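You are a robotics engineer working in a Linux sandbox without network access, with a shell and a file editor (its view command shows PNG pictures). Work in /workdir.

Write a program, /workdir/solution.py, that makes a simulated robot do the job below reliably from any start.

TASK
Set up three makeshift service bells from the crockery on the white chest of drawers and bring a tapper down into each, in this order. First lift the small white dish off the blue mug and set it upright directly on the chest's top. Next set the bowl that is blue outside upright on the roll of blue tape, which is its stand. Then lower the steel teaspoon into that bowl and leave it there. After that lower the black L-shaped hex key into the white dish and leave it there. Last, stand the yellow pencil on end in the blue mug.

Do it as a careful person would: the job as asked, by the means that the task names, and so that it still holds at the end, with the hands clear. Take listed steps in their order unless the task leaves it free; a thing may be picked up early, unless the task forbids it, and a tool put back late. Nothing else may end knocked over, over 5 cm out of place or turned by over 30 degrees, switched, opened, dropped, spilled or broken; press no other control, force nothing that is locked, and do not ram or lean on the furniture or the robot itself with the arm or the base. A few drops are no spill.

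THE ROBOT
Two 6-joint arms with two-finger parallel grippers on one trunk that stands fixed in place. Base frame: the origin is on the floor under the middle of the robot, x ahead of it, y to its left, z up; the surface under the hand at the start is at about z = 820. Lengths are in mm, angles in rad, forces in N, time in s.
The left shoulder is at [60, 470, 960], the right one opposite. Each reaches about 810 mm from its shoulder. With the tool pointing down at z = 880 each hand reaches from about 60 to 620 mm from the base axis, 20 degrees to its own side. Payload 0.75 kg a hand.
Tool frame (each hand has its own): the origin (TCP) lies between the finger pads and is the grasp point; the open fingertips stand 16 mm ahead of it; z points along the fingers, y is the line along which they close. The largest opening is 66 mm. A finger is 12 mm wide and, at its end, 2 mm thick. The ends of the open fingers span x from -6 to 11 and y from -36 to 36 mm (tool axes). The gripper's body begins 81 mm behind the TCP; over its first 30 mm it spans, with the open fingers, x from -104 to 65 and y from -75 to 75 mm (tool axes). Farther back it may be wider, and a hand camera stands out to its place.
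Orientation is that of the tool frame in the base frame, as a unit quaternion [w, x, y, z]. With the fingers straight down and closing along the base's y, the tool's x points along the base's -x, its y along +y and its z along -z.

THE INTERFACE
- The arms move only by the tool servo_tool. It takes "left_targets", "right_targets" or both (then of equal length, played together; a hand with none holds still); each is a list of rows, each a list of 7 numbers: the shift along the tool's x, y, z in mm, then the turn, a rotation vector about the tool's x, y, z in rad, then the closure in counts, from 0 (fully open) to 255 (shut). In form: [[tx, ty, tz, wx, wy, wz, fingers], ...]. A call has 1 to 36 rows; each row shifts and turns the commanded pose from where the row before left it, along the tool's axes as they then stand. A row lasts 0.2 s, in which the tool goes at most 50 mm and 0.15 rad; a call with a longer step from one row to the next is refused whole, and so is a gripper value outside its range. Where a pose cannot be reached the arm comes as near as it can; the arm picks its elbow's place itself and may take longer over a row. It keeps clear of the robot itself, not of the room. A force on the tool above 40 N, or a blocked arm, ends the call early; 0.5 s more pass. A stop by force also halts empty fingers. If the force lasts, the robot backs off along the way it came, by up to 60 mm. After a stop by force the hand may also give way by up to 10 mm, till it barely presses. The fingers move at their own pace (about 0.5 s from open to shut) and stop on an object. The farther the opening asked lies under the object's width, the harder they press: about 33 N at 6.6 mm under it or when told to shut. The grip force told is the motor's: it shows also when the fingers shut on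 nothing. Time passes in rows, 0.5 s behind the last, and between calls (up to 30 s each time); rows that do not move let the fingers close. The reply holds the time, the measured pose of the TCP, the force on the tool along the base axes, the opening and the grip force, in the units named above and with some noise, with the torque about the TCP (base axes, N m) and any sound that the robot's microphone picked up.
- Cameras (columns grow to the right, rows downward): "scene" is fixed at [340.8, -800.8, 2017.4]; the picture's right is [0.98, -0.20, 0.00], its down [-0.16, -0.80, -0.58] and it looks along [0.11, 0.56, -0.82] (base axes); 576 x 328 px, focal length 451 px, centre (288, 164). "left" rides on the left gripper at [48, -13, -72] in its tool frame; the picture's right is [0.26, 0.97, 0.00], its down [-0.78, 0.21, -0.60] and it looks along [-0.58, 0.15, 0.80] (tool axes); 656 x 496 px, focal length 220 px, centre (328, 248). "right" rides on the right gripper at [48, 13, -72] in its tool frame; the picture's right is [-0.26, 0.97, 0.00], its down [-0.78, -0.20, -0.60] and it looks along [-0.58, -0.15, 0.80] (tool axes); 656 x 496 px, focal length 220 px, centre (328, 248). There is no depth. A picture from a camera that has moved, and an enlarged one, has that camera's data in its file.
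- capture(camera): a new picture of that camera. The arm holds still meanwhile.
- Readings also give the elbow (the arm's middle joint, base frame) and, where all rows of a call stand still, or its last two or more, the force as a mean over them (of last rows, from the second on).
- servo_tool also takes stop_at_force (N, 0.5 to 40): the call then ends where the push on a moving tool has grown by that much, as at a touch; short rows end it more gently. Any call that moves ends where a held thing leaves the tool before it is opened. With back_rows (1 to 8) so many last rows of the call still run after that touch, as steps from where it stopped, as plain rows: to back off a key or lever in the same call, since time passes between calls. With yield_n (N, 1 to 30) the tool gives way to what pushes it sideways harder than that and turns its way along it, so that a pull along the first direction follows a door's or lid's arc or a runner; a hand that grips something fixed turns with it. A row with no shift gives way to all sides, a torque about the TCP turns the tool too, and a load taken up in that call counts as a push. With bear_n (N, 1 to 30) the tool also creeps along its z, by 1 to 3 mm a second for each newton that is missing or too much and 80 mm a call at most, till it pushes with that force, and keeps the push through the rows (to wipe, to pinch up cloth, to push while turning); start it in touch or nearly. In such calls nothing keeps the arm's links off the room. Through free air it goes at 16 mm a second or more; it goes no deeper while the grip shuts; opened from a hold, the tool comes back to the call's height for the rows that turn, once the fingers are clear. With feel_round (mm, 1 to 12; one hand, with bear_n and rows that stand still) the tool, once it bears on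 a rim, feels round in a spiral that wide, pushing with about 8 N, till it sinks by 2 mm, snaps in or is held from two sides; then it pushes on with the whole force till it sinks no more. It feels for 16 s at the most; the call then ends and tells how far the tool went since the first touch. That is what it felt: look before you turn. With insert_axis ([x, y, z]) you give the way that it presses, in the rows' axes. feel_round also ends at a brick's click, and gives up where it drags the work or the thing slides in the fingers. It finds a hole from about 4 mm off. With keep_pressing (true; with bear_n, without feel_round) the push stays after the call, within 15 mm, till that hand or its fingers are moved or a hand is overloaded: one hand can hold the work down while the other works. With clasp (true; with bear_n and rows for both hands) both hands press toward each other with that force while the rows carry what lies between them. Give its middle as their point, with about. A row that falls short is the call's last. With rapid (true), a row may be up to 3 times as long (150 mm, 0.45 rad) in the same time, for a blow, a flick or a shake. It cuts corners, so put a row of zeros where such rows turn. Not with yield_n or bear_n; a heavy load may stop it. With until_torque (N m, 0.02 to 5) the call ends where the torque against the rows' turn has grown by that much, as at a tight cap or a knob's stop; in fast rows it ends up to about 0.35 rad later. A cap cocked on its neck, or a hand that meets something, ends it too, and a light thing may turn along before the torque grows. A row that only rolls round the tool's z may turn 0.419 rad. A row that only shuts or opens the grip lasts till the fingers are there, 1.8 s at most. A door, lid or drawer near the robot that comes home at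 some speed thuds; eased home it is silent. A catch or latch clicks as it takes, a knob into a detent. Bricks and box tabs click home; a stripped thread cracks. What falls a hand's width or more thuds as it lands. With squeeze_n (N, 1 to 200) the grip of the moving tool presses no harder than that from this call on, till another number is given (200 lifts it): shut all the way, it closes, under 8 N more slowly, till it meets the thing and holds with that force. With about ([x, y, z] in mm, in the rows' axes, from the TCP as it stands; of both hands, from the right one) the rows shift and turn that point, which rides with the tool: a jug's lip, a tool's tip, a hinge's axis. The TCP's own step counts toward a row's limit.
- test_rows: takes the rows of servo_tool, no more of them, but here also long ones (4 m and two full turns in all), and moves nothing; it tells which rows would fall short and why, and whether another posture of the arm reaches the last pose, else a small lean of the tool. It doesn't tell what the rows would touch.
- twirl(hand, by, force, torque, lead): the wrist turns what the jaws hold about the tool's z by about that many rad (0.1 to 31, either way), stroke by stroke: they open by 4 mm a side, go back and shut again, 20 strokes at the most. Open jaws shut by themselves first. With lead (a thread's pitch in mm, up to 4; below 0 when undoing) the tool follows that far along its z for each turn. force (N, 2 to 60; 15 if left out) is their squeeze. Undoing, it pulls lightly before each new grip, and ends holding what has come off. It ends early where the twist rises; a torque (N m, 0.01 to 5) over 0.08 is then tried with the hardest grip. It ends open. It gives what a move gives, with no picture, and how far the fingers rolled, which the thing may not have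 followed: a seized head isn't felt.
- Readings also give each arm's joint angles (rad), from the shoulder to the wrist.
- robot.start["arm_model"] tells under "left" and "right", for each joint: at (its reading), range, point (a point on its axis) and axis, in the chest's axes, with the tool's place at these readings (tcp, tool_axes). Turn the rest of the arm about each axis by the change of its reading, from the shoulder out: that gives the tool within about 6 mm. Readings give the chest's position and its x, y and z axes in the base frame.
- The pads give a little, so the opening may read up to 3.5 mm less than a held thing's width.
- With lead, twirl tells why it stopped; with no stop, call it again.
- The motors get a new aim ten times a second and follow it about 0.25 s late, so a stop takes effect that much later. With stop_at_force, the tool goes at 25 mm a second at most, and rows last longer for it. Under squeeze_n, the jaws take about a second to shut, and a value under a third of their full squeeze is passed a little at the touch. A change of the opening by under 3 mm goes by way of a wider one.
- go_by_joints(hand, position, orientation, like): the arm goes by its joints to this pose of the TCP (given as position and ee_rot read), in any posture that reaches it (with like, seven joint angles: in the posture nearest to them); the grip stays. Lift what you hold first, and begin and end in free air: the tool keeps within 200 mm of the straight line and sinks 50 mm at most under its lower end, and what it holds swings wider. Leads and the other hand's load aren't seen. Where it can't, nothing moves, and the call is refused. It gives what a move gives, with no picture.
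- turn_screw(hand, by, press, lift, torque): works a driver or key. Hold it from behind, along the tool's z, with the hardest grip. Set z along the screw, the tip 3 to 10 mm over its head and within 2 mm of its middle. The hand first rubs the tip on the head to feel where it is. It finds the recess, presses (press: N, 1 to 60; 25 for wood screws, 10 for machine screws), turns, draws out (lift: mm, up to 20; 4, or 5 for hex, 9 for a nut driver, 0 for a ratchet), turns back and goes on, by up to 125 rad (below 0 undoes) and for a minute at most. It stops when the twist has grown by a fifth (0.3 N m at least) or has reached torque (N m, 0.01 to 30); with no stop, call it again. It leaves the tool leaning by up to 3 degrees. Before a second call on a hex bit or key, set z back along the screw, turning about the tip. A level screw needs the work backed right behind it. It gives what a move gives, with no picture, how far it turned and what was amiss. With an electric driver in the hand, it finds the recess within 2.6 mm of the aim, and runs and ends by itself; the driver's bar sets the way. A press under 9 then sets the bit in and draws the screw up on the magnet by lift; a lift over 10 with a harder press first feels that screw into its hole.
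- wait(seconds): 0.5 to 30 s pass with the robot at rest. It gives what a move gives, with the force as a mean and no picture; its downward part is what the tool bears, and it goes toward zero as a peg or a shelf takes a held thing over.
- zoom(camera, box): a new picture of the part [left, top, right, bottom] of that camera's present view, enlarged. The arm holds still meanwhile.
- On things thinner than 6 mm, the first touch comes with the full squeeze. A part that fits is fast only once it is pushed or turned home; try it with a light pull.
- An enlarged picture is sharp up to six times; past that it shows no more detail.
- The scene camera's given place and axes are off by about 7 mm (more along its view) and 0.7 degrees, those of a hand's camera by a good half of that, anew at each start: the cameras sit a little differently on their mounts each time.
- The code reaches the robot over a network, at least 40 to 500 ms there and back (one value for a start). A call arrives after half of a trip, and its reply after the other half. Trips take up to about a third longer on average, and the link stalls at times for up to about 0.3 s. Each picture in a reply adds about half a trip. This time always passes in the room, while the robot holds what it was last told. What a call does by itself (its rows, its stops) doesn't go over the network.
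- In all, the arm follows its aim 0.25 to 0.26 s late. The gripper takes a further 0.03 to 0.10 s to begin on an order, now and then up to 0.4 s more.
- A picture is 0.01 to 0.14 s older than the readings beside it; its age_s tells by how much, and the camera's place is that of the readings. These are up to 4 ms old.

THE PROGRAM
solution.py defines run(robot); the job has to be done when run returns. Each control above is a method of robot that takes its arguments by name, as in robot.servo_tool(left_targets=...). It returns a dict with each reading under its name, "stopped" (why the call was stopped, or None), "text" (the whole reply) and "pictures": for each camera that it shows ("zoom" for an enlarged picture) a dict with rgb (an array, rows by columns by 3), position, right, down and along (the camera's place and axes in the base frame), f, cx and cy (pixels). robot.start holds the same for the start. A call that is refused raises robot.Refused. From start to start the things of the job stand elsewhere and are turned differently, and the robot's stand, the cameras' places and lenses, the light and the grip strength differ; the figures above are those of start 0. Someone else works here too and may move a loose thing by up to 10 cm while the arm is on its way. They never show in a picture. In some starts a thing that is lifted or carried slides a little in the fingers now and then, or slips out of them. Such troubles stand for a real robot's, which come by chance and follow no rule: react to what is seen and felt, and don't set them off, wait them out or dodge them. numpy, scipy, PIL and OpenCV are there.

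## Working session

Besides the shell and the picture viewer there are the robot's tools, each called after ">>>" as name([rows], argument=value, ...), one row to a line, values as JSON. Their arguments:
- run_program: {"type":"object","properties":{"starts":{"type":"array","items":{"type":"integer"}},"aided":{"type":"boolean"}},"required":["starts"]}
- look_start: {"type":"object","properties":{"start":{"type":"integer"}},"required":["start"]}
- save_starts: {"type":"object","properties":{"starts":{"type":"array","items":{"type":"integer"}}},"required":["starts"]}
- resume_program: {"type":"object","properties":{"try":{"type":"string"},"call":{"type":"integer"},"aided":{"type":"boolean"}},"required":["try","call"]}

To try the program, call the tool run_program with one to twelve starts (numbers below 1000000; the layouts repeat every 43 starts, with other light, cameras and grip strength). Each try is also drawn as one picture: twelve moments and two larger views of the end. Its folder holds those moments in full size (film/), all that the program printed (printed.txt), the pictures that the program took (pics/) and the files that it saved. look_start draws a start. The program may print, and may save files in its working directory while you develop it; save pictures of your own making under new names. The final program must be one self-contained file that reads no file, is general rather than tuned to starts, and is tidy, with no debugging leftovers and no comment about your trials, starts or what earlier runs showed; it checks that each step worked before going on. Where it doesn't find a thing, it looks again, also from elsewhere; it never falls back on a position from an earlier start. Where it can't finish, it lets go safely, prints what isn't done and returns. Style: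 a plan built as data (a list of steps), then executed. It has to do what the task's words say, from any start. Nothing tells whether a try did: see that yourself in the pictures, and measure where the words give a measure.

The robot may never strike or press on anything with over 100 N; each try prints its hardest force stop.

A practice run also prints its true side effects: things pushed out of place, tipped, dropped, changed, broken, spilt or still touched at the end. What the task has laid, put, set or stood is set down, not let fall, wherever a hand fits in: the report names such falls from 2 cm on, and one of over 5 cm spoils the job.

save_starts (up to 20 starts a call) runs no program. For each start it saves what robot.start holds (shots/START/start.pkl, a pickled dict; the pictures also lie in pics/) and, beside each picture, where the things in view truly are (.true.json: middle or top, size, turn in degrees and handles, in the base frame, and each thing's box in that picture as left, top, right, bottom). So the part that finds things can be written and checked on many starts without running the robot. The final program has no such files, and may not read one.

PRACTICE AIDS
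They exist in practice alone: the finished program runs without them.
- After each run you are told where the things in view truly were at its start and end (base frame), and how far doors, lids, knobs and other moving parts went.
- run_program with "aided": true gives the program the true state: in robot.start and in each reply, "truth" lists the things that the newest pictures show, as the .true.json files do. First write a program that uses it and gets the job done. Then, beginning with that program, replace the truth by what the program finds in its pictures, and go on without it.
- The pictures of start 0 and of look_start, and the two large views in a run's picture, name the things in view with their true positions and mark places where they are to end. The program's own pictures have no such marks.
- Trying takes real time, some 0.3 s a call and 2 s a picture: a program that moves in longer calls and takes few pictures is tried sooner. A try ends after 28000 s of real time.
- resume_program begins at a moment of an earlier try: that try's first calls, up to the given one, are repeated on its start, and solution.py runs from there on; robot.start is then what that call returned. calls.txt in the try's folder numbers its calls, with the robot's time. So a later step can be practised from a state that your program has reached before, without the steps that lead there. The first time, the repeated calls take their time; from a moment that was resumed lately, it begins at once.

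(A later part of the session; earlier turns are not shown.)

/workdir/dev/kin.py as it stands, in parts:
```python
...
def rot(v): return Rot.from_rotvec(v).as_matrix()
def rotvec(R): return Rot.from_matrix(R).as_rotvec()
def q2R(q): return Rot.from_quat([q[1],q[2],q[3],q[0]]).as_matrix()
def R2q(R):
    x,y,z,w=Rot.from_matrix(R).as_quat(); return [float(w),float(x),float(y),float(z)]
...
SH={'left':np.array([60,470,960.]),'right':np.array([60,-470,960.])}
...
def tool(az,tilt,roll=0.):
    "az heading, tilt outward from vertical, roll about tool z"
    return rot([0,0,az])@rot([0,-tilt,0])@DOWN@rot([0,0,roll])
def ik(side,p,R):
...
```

```bash
cd /workdir; cat > dev/exp.py <<'E'
import pickle, numpy as np
from kin import *
np.set_printoptions(precision=1,suppress=True,linewidth=170)
class Rig:
    def __init__(s,robot):
        s.r=robot; s.last=robot.start; s.log=[]
        s.cmd={h:s.pose(h) for h in SH}; s.grip={h:0 for h in SH}
        s.truth={}; s.up(robot.start)
    def up(s,r):
        for t in r.get('truth',[]): s.truth[t['name']]=t
        if 'left_position' in r: s.last=r
        return r
    def c(s,n): return np.array(s.truth[n]['centre'])
    def pose(s,h): return np.array(s.last[h+'_position']),q2R(s.last[h+'_ee_rot'])
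    def rep(s,h,tag):
        p,R=s.pose(h); cp,cR=s.cmd[h]; r=s.last
        print('%-9s t%.0f p'%(tag,r['clock']),p,'err',p-cp,np.degrees(rotvec(R@cR.T)),'F',np.array(r.get(h+'_mean force',r[h+'_ft_force'])),'gap',r[h+'_finger_gap'],r[h+'_grip_force'],r['stopped'] or '')
    def jump(s,h,p,R,tag='jump'):
        try: s.up(s.r.go_by_joints(hand=h,position=[float(x) for x in p],orientation=R2q(R),like=[float(x) for x in ik(h,np.array(p,float),R)[0]]))
        except s.r.Refused as e: print('refused',e); return False
        s.cmd[h]=(np.array(p,float),R); s.rep(h,tag); return True
    def move(s,h,p,R=None,step=30,turn=0.12,still=1,tag='move',**kw):
        p0,R0=s.cmd[h]; R=R0 if R is None else R; p=np.array(p,float); w=rotvec(R0.T@R)
        n=max(1,int(np.ceil(max(np.linalg.norm(p-p0)/step,np.linalg.norm(w)/turn))))
        rows=[[*(R0@rot(w*i/n)).T@(p-p0)/n,*(w/n),s.grip[h]] for i in range(n)]+[[0]*6+[s.grip[h]]]*still
        for i in range(0,len(rows),36):
            s.up(s.r.servo_tool(**{h+'_targets':[[float(x) for x in r] for r in rows[i:i+36]]},**kw))
        s.cmd[h]=(p,R)
        if tag: s.rep(h,tag)
    def by(s,h,d,**kw): s.move(h,s.cmd[h][0]+d,**kw)
    def fingers(s,h,v,n=3,**kw):
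        s.grip[h]=v; s.up(s.r.servo_tool(**{h+'_targets':[[0]*6+[v]]*n},**kw)); s.rep(h,'grip')
    def snap(s,cam,box=None,tag=''):
        r=s.r.capture(camera=cam) if box is None else s.r.zoom(camera=cam,box=[int(x) for x in box])
        s.up(r); p=r['pictures'][cam if box is None else 'zoom']
        s.log.append(dict(cam=cam,tag=tag,pic=p,truth=dict(s.truth),seen=[t['name'] for t in r.get('truth',[])],read={k:v for k,v in s.last.items() if k not in('pictures','text','truth')},cmd=dict(s.cmd)))
        return p
    def save(s): pickle.dump(s.log,open('log.pkl','wb'))
def proj(pic,P):
    d=np.asarray(P,float)-pic['position']; z=d@pic['along']
    return np.stack([pic['cx']+pic['f']*(d@pic['right'])/z,pic['cy']+pic['f']*(d@pic['down'])/z],-1)
E
cat > solution.py <<'E'
import sys; sys.path.insert(0,'/workdir/dev')
from exp import *
def run(robot):
    g=Rig(robot); h='right'
    print(g.truth['white chest top'])
    g.jump('left',[250,350,1130],tool(-0.5,0.1))
    g.jump(h,[350,-300,1050],tool(0.5,0.3)); g.snap(h)
    for d in ([0,0,0],[40,0,0],[-40,0,0],[0,40,0],[0,-40,0],[0,0,-40],[0,0,40]):
        g.by(h,d,tag=str(d)[1:-1].replace(' ',''))
    for i in range(6): g.by(h,[0,0,-2],tag='dn2')
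    for i in range(6): g.by(h,[0,0,2],tag='up2')
    for i in range(5): g.by(h,[0,2,0],tag='y2')
    for i in range(5): g.by(h,[2,0,0],tag='x2')
    g.by(h,[0,0,-40],step=5,tag='slowdn'); g.by(h,[0,0,40],step=5,tag='slowup')
    g.by(h,[0,0,-40],step=5,still=10,tag='slowdn'); g.by(h,[0,0,40],step=5,still=10,tag='slowup')
    for p,az,t,r in [([430,-150,1080],.7,.3,0),([430,-150,1080],.7,.3,1.2),([430,-150,1080],.7,.3,-1.2),([430,-150,1080],.7,.3,2.5),([400,-100,1030],.8,.7,0),([400,-100,1030],.8,1.2,0),([480,0,1060],.85,.7,0),([480,0,1060],.85,.7,1.5),([330,-150,950],.85,0.0,0),([330,-150,950],.85,0.0,-1.5),([330,-150,950],.85,0.0,1.5)]:
        g.move(h,p,tool(az,t,r)); g.snap(h)
    g.move(h,[300,-350,1130],tool(.5,.2))
    h='left'
    for p,az,t,r in [([450,250,1080],-.5,.3,0),([450,250,1080],-.5,.3,1.2),([450,250,1080],-.5,.3,-1.2),([560,220,1000],-.45,.5,0),([560,220,1000],-.45,.5,1.5),([560,220,1000],-.45,.9,0),([420,200,930],-.6,.1,0),([420,200,930],-.6,.1,1.0),([420,200,930],-.6,.1,-1.0)]:
        g.move(h,p,tool(az,t,r)); g.snap(h)
    g.move(h,[250,400,1130],tool(-.3,.1))
    p=g.snap('scene')
    for n in ['small dish','cereal bowl','masking tape','teaspoon','hex key','pencil']:
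        u,v=proj(p,g.c(n)); g.snap('scene',[u-48,v-27,u+48,v+27],n)
    g.save()
E
```

```text
(no output)
```

>>> run_program(starts=[0], aided=true)

```text
start 0: the program ran to its end; ended at 128 s after 85 calls; force stops 0; side effects: none; picture: runs/004_start0/film.png
truly, at the start (base frame, mm): small dish middle [470.0, -78.0, 926.0], turned 90.0 degrees; white chest top top [511.0, 100.0, 820.0], turned -90.0 degrees; cereal bowl middle [627.0, 67.0, 854.0], turned -57.0 degrees; masking tape middle [668.0, 280.0, 832.0], turned 43.0 degrees; teaspoon middle [393.0, 114.0, 827.0], turned 0.0 degrees; hex key middle [396.0, 225.0, 822.0], turned -124.0 degrees; pencil middle [408.0, 29.0, 824.0], turned -170.0 degrees; mug middle [470.0, -60.0, 867.0], turned 90.0 degrees; lid middle [470.0, 512.0, 1030.0], turned -110.0 degrees; water bottle middle [470.0, 512.0, 926.0], turned -110.0 degrees
truly, at the end (base frame, mm): small dish middle [470.0, -78.0, 926.0], turned 90.0 degrees; white chest top top [511.0, 100.0, 820.0], turned -90.0 degrees; cereal bowl middle [627.0, 67.0, 854.0], turned -57.0 degrees; masking tape middle [668.0, 280.0, 832.0], turned 43.0 degrees; teaspoon middle [393.0, 114.0, 827.0], turned 0.0 degrees; hex key middle [396.0, 225.0, 822.0], turned -124.0 degrees; pencil middle [408.0, 29.0, 824.0], turned -170.0 degrees; mug middle [470.0, -60.0, 867.0], turned 90.0 degrees; lid middle [470.0, 512.0, 1030.0], turned -110.0 degrees; water bottle middle [470.0, 512.0, 926.0], turned -110.0 degrees
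truly, parts that move: top white chest drawer slides from 0 (shut) to 343 (open) mm: 0 at the start, 0 to 0 on the way, 0 at the end; second white chest drawer slides from 0 (shut) to 343 (open) mm: 0 at the start, 0 to 0 on the way, 0 at the end
-2.9 -0.8 -9.1] gap 66.2 0.1 
move      t53 p [ 428.8 -152.2 1071.3] err [-1.2 -2.2 -8.7] [-0.9  0.6 -0.6] F [-14.8 -13.6  -9.6] gap 66.2 0.0 
move      t56 p [ 429.2 -150.6 1072.7] err [-0.8 -0.6 -7.3] [-0.6  0.6 -0. ] F [-4.5 -4.   0.7] gap 66.2 0.1 
move      t62 p [ 429.  -150.9 1073.4] err [-1.  -0.9 -6.6] [-0.6  1.1 -0.3] F [-5.2 -3.4 -0.8] gap 66.2 0.1 
move      t66 p [ 429.7 -149.6 1073.7] err [-0.3  0.4 -6.3] [  8.6   8.4 -40. ] F [-2.4 -1.9  1.6] gap 66.2 0.2 
move      t67 p [ 428.7 -148.4 1073.6] err [ 28.7 -48.4  43.6] [-60.8 -53.3 150.3] F [1.6 1.5 4.4] gap 66.2 0.1 
move      t69 p [ 426.7 -147.1 1071.2] err [ 26.7 -47.1  41.2] [-64.9 -55.7 148.1] F [-17.2 -14.4  -9.4] gap 66.2 0.0 
move      t72 p [ 363.8 -209.3  969.8] err [-116.2 -209.3  -90.2] [-63.8 -56.2 149.4] F [13.6 11.1  2.1] gap 66.2 0.0 
move      t75 p [ 363.8 -210.6  969.7] err [-116.2 -210.6  -90.3] [-63.9 -56.1 149.7] F [10.8  9.1  1.4] gap 66.2 0.1 
move      t79 p [ 522.7  -94.1 1103.5] err [192.7  55.9 153.5] [-63.6 -56.9 148.5] F [-15.6 -10.9  -5.4] gap 66.2 0.1 
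move      t81 p [ 523.6  -94.2 1103.7] err [193.6  55.8 153.7] [ -7.4 -64.9  76.9] F [-14.8 -12.   -6.3] gap 66.2 0.0 
move      t87 p [ 523.9  -93.4 1104.7] err [193.9  56.6 154.7] [ -8.9 -65.2  78.7] F [-6.2 -5.1 -0.4] gap 66.2 0.1 
move      t90 p [ 538.  -266.4 1312.6] err [238.   83.6 182.6] [ -8.6 -65.2  78.6] F [-21.1  -3.1 -21. ] gap 66.2 0.1 
move      t93 p [ 446.6  251.4 1073.6] err [-3.4  1.4 -6.4] [0.8 1.2 0. ] F [-13.3   6.9  -7. ] gap 65.7 0.0 
move      t96 p [ 449.1  251.2 1073.8] err [-0.9  1.2 -6.2] [0.5 0.8 0.1] F [-6.8  5.  -3.8] gap 65.7 0.3 
move      t101 p [ 448.8  250.3 1074.2] err [-1.2  0.3 -5.8] [ 0.5  0.8 -0.5] F [-7.3  4.7 -5.2] gap 65.7 0.0 
move      t104 p [556.4 219.6 991.8] err [-3.6 -0.4 -8.2] [0.8 1.2 0. ] F [-15.7   6.6  -3.1] gap 65.7 0.1 
move      t108 p [558.9 220.  992.1] err [-1.1  0.  -7.9] [0.5 0.8 0.2] F [-3.7  1.5  0.6] gap 65.7 0.0 
move      t112 p [560.2 220.6 975.8] err [  0.2   0.6 -24.2] [ 1.4  2.3 -0.1] F [16.8 -6.3 -2.5] gap 65.7 0.1 
move      t115 p [418.9 203.3 925.3] err [-1.1  3.3 -4.7] [0.3 0.4 0.3] F [-13.3   9.5  -2.6] gap 65.7 0.0 
move      t118 p [418.2 202.4 924.8] err [-1.8  2.4 -5.2] [0.5 0.8 0.1] F [-3.8  3.5  0.8] gap 65.7 0.1 
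move      t122 p [418.3 201.2 924.1] err [-1.7  1.2 -5.9] [ 0.5  0.6 -0.4] F [-3.5  2.6  0.2] gap 65.7 0.1 
move      t126 p [ 252.7  399.5 1122. ] err [ 2.7 -0.5 -8. ] [0.5 1.3 0.2] F [ 1.8 -2.2 -6.7] gap 65.7 0.0
```

```bash
cd /workdir; head -40 runs/004_start0/printed.txt | cut -c1-150
```

```text
{'name': 'white chest top', 'top': [511.0, 100.0, 820.0], 'size': [888.0, 438.0], 'yaw': -90.0}
jump      t2 p [ 252.4  348.3 1126.5] err [ 2.4 -1.7 -3.5] [0.6 1.2 0.2] F [ 7.8 -5.9  9.1] gap 65.7 0.0 
jump      t4 p [ 351.5 -297.4 1040.8] err [ 1.5  2.6 -9.2] [-0.7  1.7  0. ] F [12.5  7.9  5.8] gap 66.2 0.1 
0,0,0     t5 p [ 350.6 -297.8 1040.5] err [ 0.6  2.2 -9.5] [-0.7  1.7  0. ] F [11.9  8.3  5.4] gap 66.2 0.0 
40,0,0    t6 p [ 385.3 -301.4 1044. ] err [-4.7 -1.4 -6. ] [-0.6  1.   0. ] F [-13.2  -5.3  -6.3] gap 66.2 0.1 
-40,0,0   t8 p [ 353.1 -298.9 1041.4] err [ 3.1  1.1 -8.6] [-0.8  1.6  0.2] F [13.4  7.1  4.6] gap 66.2 0.1 
0,40,0    t9 p [ 347.9 -262.2 1045.3] err [-2.1 -2.2 -4.7] [-0.5  0.8  0.1] F [-9.9 -8.8 -8.3] gap 66.2 0.0 
0,-40,0   t10 p [ 352.9 -298.9 1041.8] err [ 2.9  1.1 -8.2] [-0.8  1.3 -0. ] F [12.7  9.   4.7] gap 66.2 0.0 
0,0,-40   t12 p [ 350.2 -300.7 1008. ] err [ 0.2 -0.7 -2. ] [-0.4  0.7  0. ] F [5.1 4.5 7.3] gap 66.2 0.1 
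0,0,40    t13 p [ 350.4 -300.9 1037.1] err [  0.4  -0.9 -12.9] [-1.2  1.9 -0.1] F [ 0.5  0.4 -9.9] gap 66.2 0.2 
dn2       t14 p [ 350.6 -300.8 1037.6] err [  0.6  -0.8 -10.4] [-1.2  1.8 -0.1] F [ 4.1  2.4 -2.5] gap 66.2 0.0 
dn2       t15 p [ 351.5 -300.2 1037.9] err [ 1.5 -0.2 -8.1] [-1.   1.5  0.1] F [9.8 5.6 2.9] gap 66.2 0.1 
dn2       t16 p [ 351.9 -299.8 1037.6] err [ 1.9  0.2 -6.4] [-0.8  1.3 -0. ] F [12.1  6.   5.8] gap 66.2 0.1 
dn2       t17 p [ 351.4 -299.6 1035.4] err [ 1.4  0.4 -6.6] [-0.8  1.3  0.1] F [12.1  5.7  5.8] gap 66.2 0.0 
dn2       t18 p [ 350.8 -299.9 1033. ] err [ 0.8  0.1 -7. ] [-0.8  1.3  0.1] F [11.6  7.3  5.6] gap 66.2 0.1 
dn2       t20 p [ 351.6 -299.5 1032.2] err [ 1.6  0.5 -5.8] [-0.5  1.1  0.1] F [9.8 6.7 6.1] gap 66.2 0.0 
up2       t21 p [ 351.5 -299.6 1032.1] err [ 1.5  0.4 -7.9] [-0.7  1.2  0.1] F [8.1 5.7 2.3] gap 66.2 0.0 
up2       t22 p [ 350.7 -300.3 1031.9] err [  0.7  -0.3 -10.1] [-0.8  1.3  0.1] F [ 1.9  2.4 -4.9] gap 66.2 0.0 
up2       t23 p [ 349.6 -300.9 1031.9] err [ -0.4  -0.9 -12.1] [-1.   1.7  0.1] F [ 1.1 -0.1 -5.7] gap 66.2 0.0 
up2       t24 p [ 349.3 -301.1 1032.9] err [ -0.7  -1.1 -13.1] [-1.   1.7  0.1] F [-1.   0.5 -9.7] gap 66.2 0.1 
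up2       t25 p [ 349.5 -301.  1035.2] err [ -0.5  -1.  -12.8] [-1.   1.7  0.1] F [-1.1 -1.3 -9.6] gap 66.2 0.0 
up2       t26 p [ 349.  -301.2 1036. ] err [ -1.   -1.2 -14. ] [-1.2  1.8  0. ] F [ -0.6  -0.9 -10. ] gap 66.2 0.0 
y2        t27 p [ 349.4 -299.9 1037.9] err [ -0.6  -1.9 -12.1] [-1.   1.8  0.2] F [-2.4 -2.2 -9.4] gap 66.2 0.0 
y2        t28 p [ 348.5 -297.3 1038.7] err [ -1.5  -1.3 -11.3] [-0.9  1.5  0.1] F [-3.4 -2.9 -8.9] gap 66.2 0.2 
y2        t30 p [ 348.2 -295.3 1040.3] err [-1.8 -1.3 -9.7] [-0.7  1.5  0.1] F [-5.  -4.9 -9.8] gap 66.2 0.0 
y2        t31 p [ 347.7 -293.7 1040.9] err [-2.3 -1.7 -9.1] [-0.7  1.3  0.1] F [-6.6 -5.6 -7.9] gap 66.2 0.0 
y2        t32 p [ 348.  -292.  1042.5] err [-2.  -2.  -7.5] [-0.5  1.   0.1] F [-7.5 -6.1 -8.4] gap 66.2 0.1 
x2        t33 p [ 348.9 -291.3 1044.3] err [-3.1 -1.3 -5.7] [-0.5  0.8  0.1] F [-10.9  -7.4  -9. ] gap 66.2 0.0 
x2        t34 p [ 350.6 -291.1 1044.6] err [-3.4 -1.1 -5.4] [-0.4  0.8  0. ] F [-10.5  -6.1  -7.6] gap 66.2 0.0 
x2        t35 p [ 351.6 -290.4 1044.4] err [-4.4 -0.4 -5.6] [-0.4  0.8  0. ] F [-11.6  -5.6  -7.2] gap 66.2 0.0 
x2        t36 p [ 354.5 -290.5 1044.1] err [-3.5 -0.5 -5.9] [-0.4  0.8  0. ] F [-11.1  -5.4  -7.2] gap 66.2 0.1 
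x2        t37 p [ 356.3 -291.3 1044.8] err [-3.7 -1.3 -5.2] [-0.4  0.7  0. ] F [-11.3  -6.3  -7.5] gap 66.2 0.0 
slowdn    t40 p [ 360.2 -289.9 1010.2] err [0.2 0.1 0.2] [-0.   0.1  0.2] F [0.5 1.4 8.1] gap 66.2 0.1 
slowup    t42 p [ 359.  -291.1 1037.4] err [ -1.   -1.1 -12.6] [-1.1  1.6 -0. ] F [-2.  -1.8 -9.1] gap 66.2 0.0 
slowdn    t47 p [ 359.3 -290.6 1009.6] err [-0.7 -0.6 -0.4] [-0.2  0.4  0.2] F [2.4 1.9 6.7] gap 66.2 0.0 
slowup    t51 p [ 359.8 -291.2 1038.1] err [ -0.2  -1.2 -11.9] [-1.   1.6 -0. ] F [-2.9 -0.8 -9.1] gap 66.2 0.1 
move      t53 p [ 428.8 -152.2 1071.3] err [-1.2 -2.2 -8.7] [-0.9  0.6 -0.6] F [-14.8 -13.6  -9.6] gap 66.2 0.0 
move      t56 p [ 429.2 -150.6 1072.7] err [-0.8 -0.6 -7.3] [-0.6  0.6 -0. ] F [-4.5 -4.   0.7] gap 66.2 0.1 
move      t62 p [ 429.  -150.9 1073.4] err [-1.  -0.9 -6.6] [-0.6  1.1 -0.3] F [-5.2 -3.4 -0.8] gap 66.2 0.1 
move      t66 p [ 429.7 -149.6 1073.7] err [-0.3  0.4 -6.3] [  8.6   8.4 -40. ] F [-2.4 -1.9  1.6] gap 66.2 0.2 
```

```bash
cd /workdir; cat > dev/mos.py <<'E'
import cv2,numpy as np
def mosaic(ims,cols,path,scale=1.,labels=None):
    h=max(i.shape[0] for i in ims); w=max(i.shape[1] for i in ims); out=[]
    for k,i in enumerate(ims):
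        o=np.zeros((h,w,3),np.uint8); o[:i.shape[0],:i.shape[1]]=i[:,:,::-1] if i.ndim==3 else i[:,:,None]
        if scale!=1: o=cv2.resize(o,None,fx=scale,fy=scale,interpolation=cv2.INTER_AREA)
        cv2.putText(o,str(k if labels is None else labels[k]),(4,16),0,0.5,(0,0,255),1); out.append(o)
    while len(out)%cols: out.append(out[0]*0)
    cv2.imwrite(path,np.vstack([np.hstack(out[r:r+cols]) for r in range(0,len(out),cols)]))
E
cat > /tmp/a.py <<'E'
import sys; sys.path.insert(0,'dev'); from mos import *; import pickle
L=pickle.load(open('runs/004_start0/log.pkl','rb'))
print(len(L))
mosaic([l['pic']['rgb'] for l in L[-6:]],3,'out/m.png')
mosaic([l['pic']['rgb'] for l in L[:4]+L[12:20]],4,'out/m2.png',0.7)
E
python3 /tmp/a.py
```

```text
28
```

View /workdir/out/m.png

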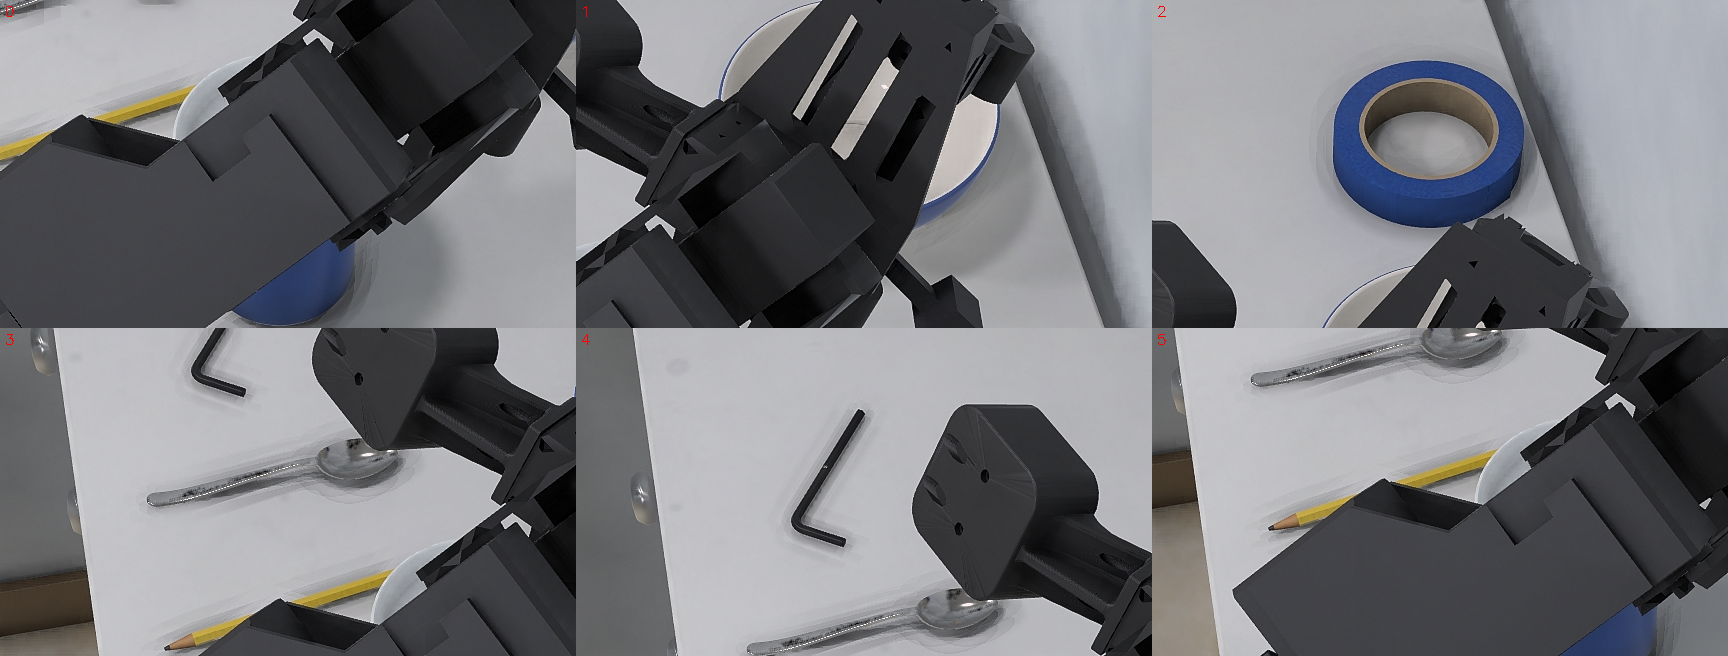

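View /workdir/out/m2.png

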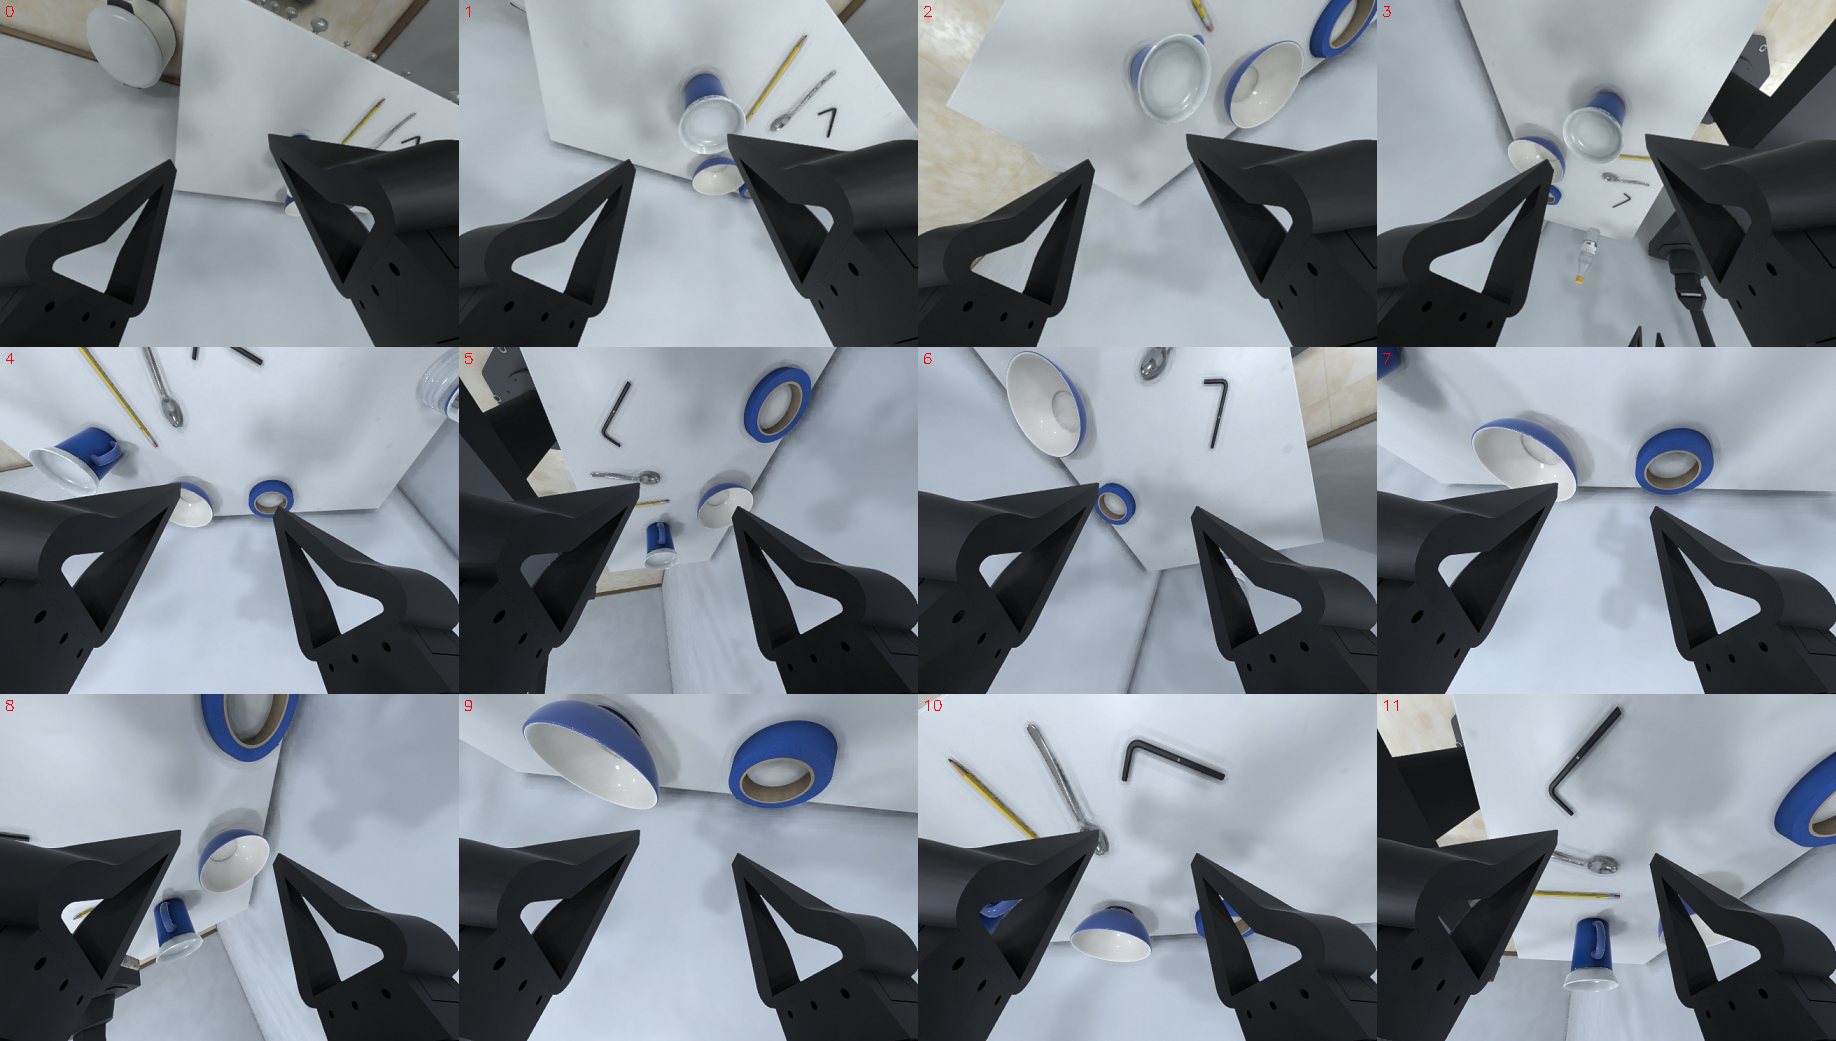

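```bash
cd /workdir; cat >> dev/exp.py <<'E'
LIM=np.array([[-3.05,3.05],[-1.815,1.22],[0,0],[0.3,3.1],[-3.05,3.05],[-1.83,2.19],[-3.05,3.05]])
def swing(s,h,p,R,tag='swing',step=35,turn=0.12):
    p=np.array(p,float); a=ik(h,*s.cmd[h])[0]; b=ik(h,p,R)
    if b is None or (b[0]<LIM[:,0]).any() or (b[0]>LIM[:,1]).any(): print('no ik',p,b); return False
    b=b[0]; n=1
    while True:
        P=[fk(h,a+(b-a)*i/n) for i in range(n+1)]; P[0]=s.cmd[h]
        rows=[[*R0.T@(p1-p0),*rotvec(R0.T@R1),s.grip[h]] for (p0,R0),(p1,R1) in zip(P,P[1:])]
        if all(np.linalg.norm(r[:3])<step and np.linalg.norm(r[3:6])<turn for r in rows): break
        n+=1
    rows+=[[0]*6+[s.grip[h]]]
    for i in range(0,len(rows),36):
        s.up(s.r.servo_tool(**{h+'_targets':[[float(x) for x in r] for r in rows[i:i+36]]}))
    s.cmd[h]=(p,R); s.rep(h,tag); return True
Rig.swing=swing
def park(s,h):
    k=1 if h=='right' else -1
    return s.swing(h,SH[h]+[260*np.cos(1.3),k*260*np.sin(1.3),130],tool(k*1.3,0.1),'park')
Rig.park=park
def zoom_on(s,cam,P,half,tag=''):
    p=s.snap(cam,tag=tag+' wide'); u,v=proj(p,P); d=(np.array(P)-p['position'])@p['along']; H,W=p['rgb'].shape[:2]
    w=min(W/2,half*p['f']/d); hh=w*H/W; u=np.clip(u,w,W-w); v=np.clip(v,hh,H-hh)
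    return s.snap(cam,[u-w,v-hh,u+w,v+hh],tag)
Rig.zoom_on=zoom_on
E
cat > solution.py <<'E'
import sys; sys.path.insert(0,'/workdir/dev')
from exp import *
def run(robot):
    g=Rig(robot)
    g.park('left'); g.park('right')
    p=g.snap('scene')
    for n in ['small dish','cereal bowl','masking tape','teaspoon','hex key','pencil']:
        u,v=proj(p,g.c(n)); d=(g.c(n)-p['position'])@p['along']; w=max(48,150*p['f']/d); g.snap('scene',[u-w,v-w*.57,u+w,v+w*.57],n)
    h='right'
    g.swing(h,[330,-250,1080],tool(.7,.3))
    g.swing(h,[380,-190,975],tool(.72,.5)); g.zoom_on(h,g.c('small dish')+[0,0,-30],110,'dish side')
    g.swing(h,[375,-195,880],tool(.72,.5)); g.zoom_on(h,g.c('small dish')+[0,0,-30],110,'dish side')
    g.swing(h,[330,-250,1080],tool(.7,.3))
    g.swing(h,[500,-50,1050],tool(.75,.6)); g.zoom_on(h,g.c('small dish'),90,'dish top')
    g.swing(h,[330,-250,1080],tool(.7,.3)); g.park(h)
    h='left'
    g.swing(h,[400,220,1050],tool(-.6,.3))
    g.swing(h,[510,160,860],tool(-.6,.5)); g.zoom_on(h,g.c('cereal bowl'),110,'bowl side')
    g.swing(h,[420,200,1000],tool(-.6,.1))
    g.swing(h,[560,290,860],tool(-.35,.4)); g.zoom_on(h,g.c('masking tape'),100,'tape side')
    g.swing(h,[420,200,1000],tool(-.6,.1))
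    g.swing(h,[410,180,870],tool(-.7,.0,-0.85)); g.zoom_on(h,g.c('teaspoon'),110,'spoon side')
    g.swing(h,[400,75,900],tool(-.85,.3,-.7)); g.zoom_on(h,g.c('teaspoon'),110,'spoon top')
    g.swing(h,[420,200,1000],tool(-.6,.1))
    g.swing(h,[440,200,900],tool(-.6,.2,0)); g.zoom_on(h,g.c('hex key'),90,'key top')
    g.swing(h,[420,200,1050],tool(-.6,.1))
    g.swing(h,[300,150,1100],tool(-.9,.9,0))
    for r in (0,1.57,-1.57):
        g.swing('right',[330,-130,1000],tool(.9,0,r)); g.zoom_on('left',[330,-130,1090],220,'gripper')
        if r==1.57: g.fingers('right',255); g.zoom_on('left',[330,-130,1090],220,'gripper'); g.snap('right',tag='shut'); g.fingers('right',0)
    g.save()
E
```

```text
(no output)
```

>>> run_program(starts=[0], aided=true)

```text
start 0: the program ran to its end; ended at 72 s after 57 calls; force stops 0; side effects: none; picture: runs/005_start0/film.png
truly, at the start (base frame, mm): small dish middle [470.0, -78.0, 926.0], turned 90.0 degrees; white chest top top [511.0, 100.0, 820.0], turned -90.0 degrees; cereal bowl middle [627.0, 67.0, 854.0], turned -57.0 degrees; masking tape middle [668.0, 280.0, 832.0], turned 43.0 degrees; teaspoon middle [393.0, 114.0, 827.0], turned 0.0 degrees; hex key middle [396.0, 225.0, 822.0], turned -124.0 degrees; pencil middle [408.0, 29.0, 824.0], turned -170.0 degrees; mug middle [470.0, -60.0, 867.0], turned 90.0 degrees; lid middle [470.0, 512.0, 1030.0], turned -110.0 degrees; water bottle middle [470.0, 512.0, 926.0], turned -110.0 degrees
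truly, at the end (base frame, mm): small dish middle [470.0, -78.0, 926.0], turned 90.0 degrees; white chest top top [511.0, 100.0, 820.0], turned -90.0 degrees; cereal bowl middle [627.0, 67.0, 854.0], turned -57.0 degrees; masking tape middle [668.0, 280.0, 832.0], turned 43.0 degrees; teaspoon middle [393.0, 114.0, 827.0], turned 0.0 degrees; hex key middle [453.0, 186.0, 822.0], turned -122.0 degrees; pencil middle [408.0, 29.0, 824.0], turned -170.0 degrees; mug middle [470.0, -60.0, 867.0], turned 90.0 degrees; top white chest drawer middle [445.0, 100.0, 696.0], slid to 0.0 (shut 0.0, open 343.0); lid middle [470.0, 512.0, 1030.0], turned -110.0 degrees; water bottle middle [470.0, 512.0, 926.0], turned -110.0 degrees
truly, parts that move: top white chest drawer slides from 0 (shut) to 343 (open) mm: 0 at the start, 0 to 0 on the way, 0 at the end; second white chest drawer slides from 0 (shut) to 343 (open) mm: 0 at the start, 0 to 0 on the way, 0 at the end
6.2 0.1 
swing     t11 p [ 327.  -254.7 1080.8] err [-3.  -4.7  0.8] [0.3 0.2 0. ] F [-10.5  -5.6  -8.3] gap 66.2 0.1 
swing     t12 p [ 381.5 -190.   982.8] err [1.5 0.  7.8] [ 0.9 -0.3 -0.2] F [2.5 0.6 6.9] gap 66.2 0.0 
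swing     t15 p [ 377.5 -193.5  888.4] err [2.5 1.5 8.4] [ 0.9 -0.3 -0.2] F [1.5 3.7 7.3] gap 66.2 0.1 
swing     t18 p [ 330.3 -251.2 1070.4] err [ 0.3 -1.2 -9.6] [-0.4  1.4  0.1] F [  0.    1.2 -10.2] gap 66.2 0.0 
swing     t21 p [ 499.   -53.8 1050.7] err [-1.  -3.8  0.7] [-0.3  0.6 -0. ] F [-17.3 -17.6  -8.6] gap 66.2 0.0 
swing     t24 p [ 333.3 -249.2 1077.9] err [ 3.3  0.8 -2.1] [0.1 0.2 0. ] F [12.   9.7  6.7] gap 66.2 0.1 
park      t26 p [ 130.2 -216.9 1089.8] err [ 0.7  2.6 -0.2] [ 0.2 -0.3 -0. ] F [ 5.2 13.3  6.4] gap 66.2 0.1 
swing     t29 p [ 394.1  221.9 1050.9] err [-5.9  1.9  0.9] [-0.1  0.1 -0.1] F [-11.1   7.9  -4.8] gap 65.7 0.1 
swing     t32 p [509.3 160.  865.1] err [-0.7  0.   5.1] [-0.4 -0.2 -0.1] F [-1.1 -0.1  4.6] gap 65.7 0.1 
swing     t34 p [419.5 200.6 986.9] err [ -0.5   0.6 -13.1] [0.7 1.6 0.2] F [ 0.6 -0.3 -9. ] gap 65.7 0.0 
swing     t37 p [563.2 287.  864.6] err [ 3.2 -3.   4.6] [-0.6 -0.3 -0.3] F [ 3.  -1.8  5.7] gap 65.7 0.0 
swing     t40 p [420.8 202.2 986.4] err [  0.8   2.2 -13.6] [0.9 1.4 0.3] F [-1.   1.3 -8.1] gap 65.7 0.0 
swing     t42 p [410.3 181.  874.8] err [0.3 1.  4.8] [-0.3 -0.4  0. ] F [-2.3  3.1  2.4] gap 65.7 0.0 
swing     t44 p [399.2  77.8 900.2] err [-0.8  2.8  0.2] [0.3 0.2 0.4] F [-8.7 11.5  0.5] gap 65.7 0.1 
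swing     t47 p [416.6 198.6 985.2] err [ -3.4  -1.4 -14.8] [0.8 1.5 0. ] F [-0.7 -0.7 -8.4] gap 65.7 0.1 
swing     t48 p [439.9 199.6 906.3] err [-0.1 -0.4  6.3] [-0.5 -0.3 -0.3] F [ 1.6 -2.6  5.8] gap 65.7 0.1 
swing     t51 p [ 420.6  200.2 1036.8] err [  0.6   0.2 -13.2] [0.9 1.6 0. ] F [ 0.1 -0.6 -7.4] gap 65.7 0.0 
swing     t54 p [ 301.7  149.  1096.1] err [ 1.7 -1.  -3.9] [1.  0.6 0.1] F [ 9.9 -9.7  4.8] gap 65.7 0.1 
swing     t56 p [ 326.3 -133.7 1002.3] err [-3.7 -3.7  2.3] [-0.2  0.1  0. ] F [-11.6 -13.7  -5.8] gap 66.2 0.0 
swing     t60 p [ 328.4 -131.4 1002.8] err [-1.6 -1.4  2.8] [0.3 0.  0.2] F [-5.7 -6.4 -1.3] gap 66.2 0.1 
grip      t63 p [ 328.7 -131.4 1002.9] err [-1.3 -1.4  2.9] [0.3 0.  0.2] F [-5.1 -6.2 -1.6] gap 0.0 25.4 
grip      t65 p [ 328.8 -131.7 1003.1] err [-1.2 -1.7  3.1] [0.1 0.1 0.2] F [ -8.  -10.4  -4. ] gap 65.9 0.1 
swing     t72 p [ 329.2 -130.9 1003.6] err [-0.8 -0.9  3.6] [ 0.4 -0.  -0.7] F [-10.2 -11.8  -6.1] gap 65.9 0.0
```

```bash
cd /workdir; cat > /tmp/a.py <<'E'
import sys; sys.path.insert(0,'dev'); from mos import *; import pickle
L=pickle.load(open('runs/005_start0/log.pkl','rb'))
for i,l in enumerate(L): print(i,l['cam'],l['tag'],l['read']['clock'],l['read']['left_position'],l['truth']['hex key']['centre'],'hex key' in l['seen'])
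mosaic([l['pic']['rgb'] for l in L[1:7]],3,'out/m.png')
mosaic([L[i]['pic']['rgb'] for i in (8,10,12,14,16,18)],3,'out/m2.png')
mosaic([L[i]['pic']['rgb'] for i in (20,24,26,28,29,31)],3,'out/m3.png')
E
python3 /tmp/a.py
```

```text
0 scene  6.2 [130.0, 219.4, 1088.4] [396.0, 225.0, 822.0] True
1 scene small dish 6.2 [130.0, 219.4, 1088.4] [396.0, 225.0, 822.0] True
2 scene cereal bowl 6.2 [130.0, 219.4, 1088.4] [396.0, 225.0, 822.0] True
3 scene masking tape 6.2 [130.0, 219.4, 1088.4] [396.0, 225.0, 822.0] True
4 scene teaspoon 6.2 [130.0, 219.4, 1088.4] [396.0, 225.0, 822.0] True
5 scene hex key 6.2 [130.0, 219.4, 1088.4] [396.0, 225.0, 822.0] True
6 scene pencil 6.2 [130.0, 219.4, 1088.4] [396.0, 225.0, 822.0] True
7 right dish side wide 12.5 [129.8, 219.8, 1088.0] [396.0, 225.0, 822.0] True
8 right dish side 12.5 [129.8, 219.8, 1088.0] [396.0, 225.0, 822.0] True
9 right dish side wide 14.7 [129.6, 219.7, 1088.3] [396.0, 225.0, 822.0] True
10 right dish side 14.7 [129.6, 219.7, 1088.3] [396.0, 225.0, 822.0] True
11 right dish top wide 20.6 [129.4, 219.7, 1089.0] [396.0, 225.0, 822.0] True
12 right dish top 20.6 [129.4, 219.7, 1089.0] [396.0, 225.0, 822.0] True
13 left bowl side wide 31.5 [509.3, 160.0, 865.1] [396.0, 225.0, 822.0] True
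14 left bowl side 31.5 [509.3, 160.0, 865.1] [396.0, 225.0, 822.0] True
15 left tape side wide 36.7 [563.2, 287.0, 864.6] [396.0, 225.0, 822.0] True
16 left tape side 36.7 [563.2, 287.0, 864.6] [396.0, 225.0, 822.0] True
17 left spoon side wide 42.0 [410.3, 181.0, 874.8] [396.0, 225.0, 822.0] True
18 left spoon side 42.0 [410.3, 181.0, 874.8] [396.0, 225.0, 822.0] True
19 left spoon top wide 44.3 [399.2, 77.8, 900.2] [453.0, 186.0, 822.0] True
20 left spoon top 44.3 [399.2, 77.8, 900.2] [453.0, 186.0, 822.0] True
21 left key top wide 48.5 [439.9, 199.6, 906.3] [453.0, 186.0, 822.0] True
22 left key top 48.5 [439.9, 199.6, 906.3] [453.0, 186.0, 822.0] True
23 left gripper wide 56.1 [301.2, 149.3, 1096.0] [453.0, 186.0, 822.0] True
24 left gripper 56.1 [301.2, 149.3, 1096.0] [453.0, 186.0, 822.0] True
25 left gripper wide 60.4 [300.9, 149.3, 1095.9] [453.0, 186.0, 822.0] True
26 left gripper 60.4 [300.9, 149.3, 1095.9] [453.0, 186.0, 822.0] True
27 left gripper wide 62.8 [300.7, 149.4, 1095.9] [453.0, 186.0, 822.0] True
28 left gripper 62.8 [300.7, 149.4, 1095.9] [453.0, 186.0, 822.0] True
29 right shut 62.8 [300.7, 149.4, 1095.9] [453.0, 186.0, 822.0] True
30 left gripper wide 71.8 [300.0, 149.9, 1096.5] [453.0, 186.0, 822.0] True
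31 left gripper 71.8 [300.0, 149.9, 1096.5] [453.0, 186.0, 822.0] True
```

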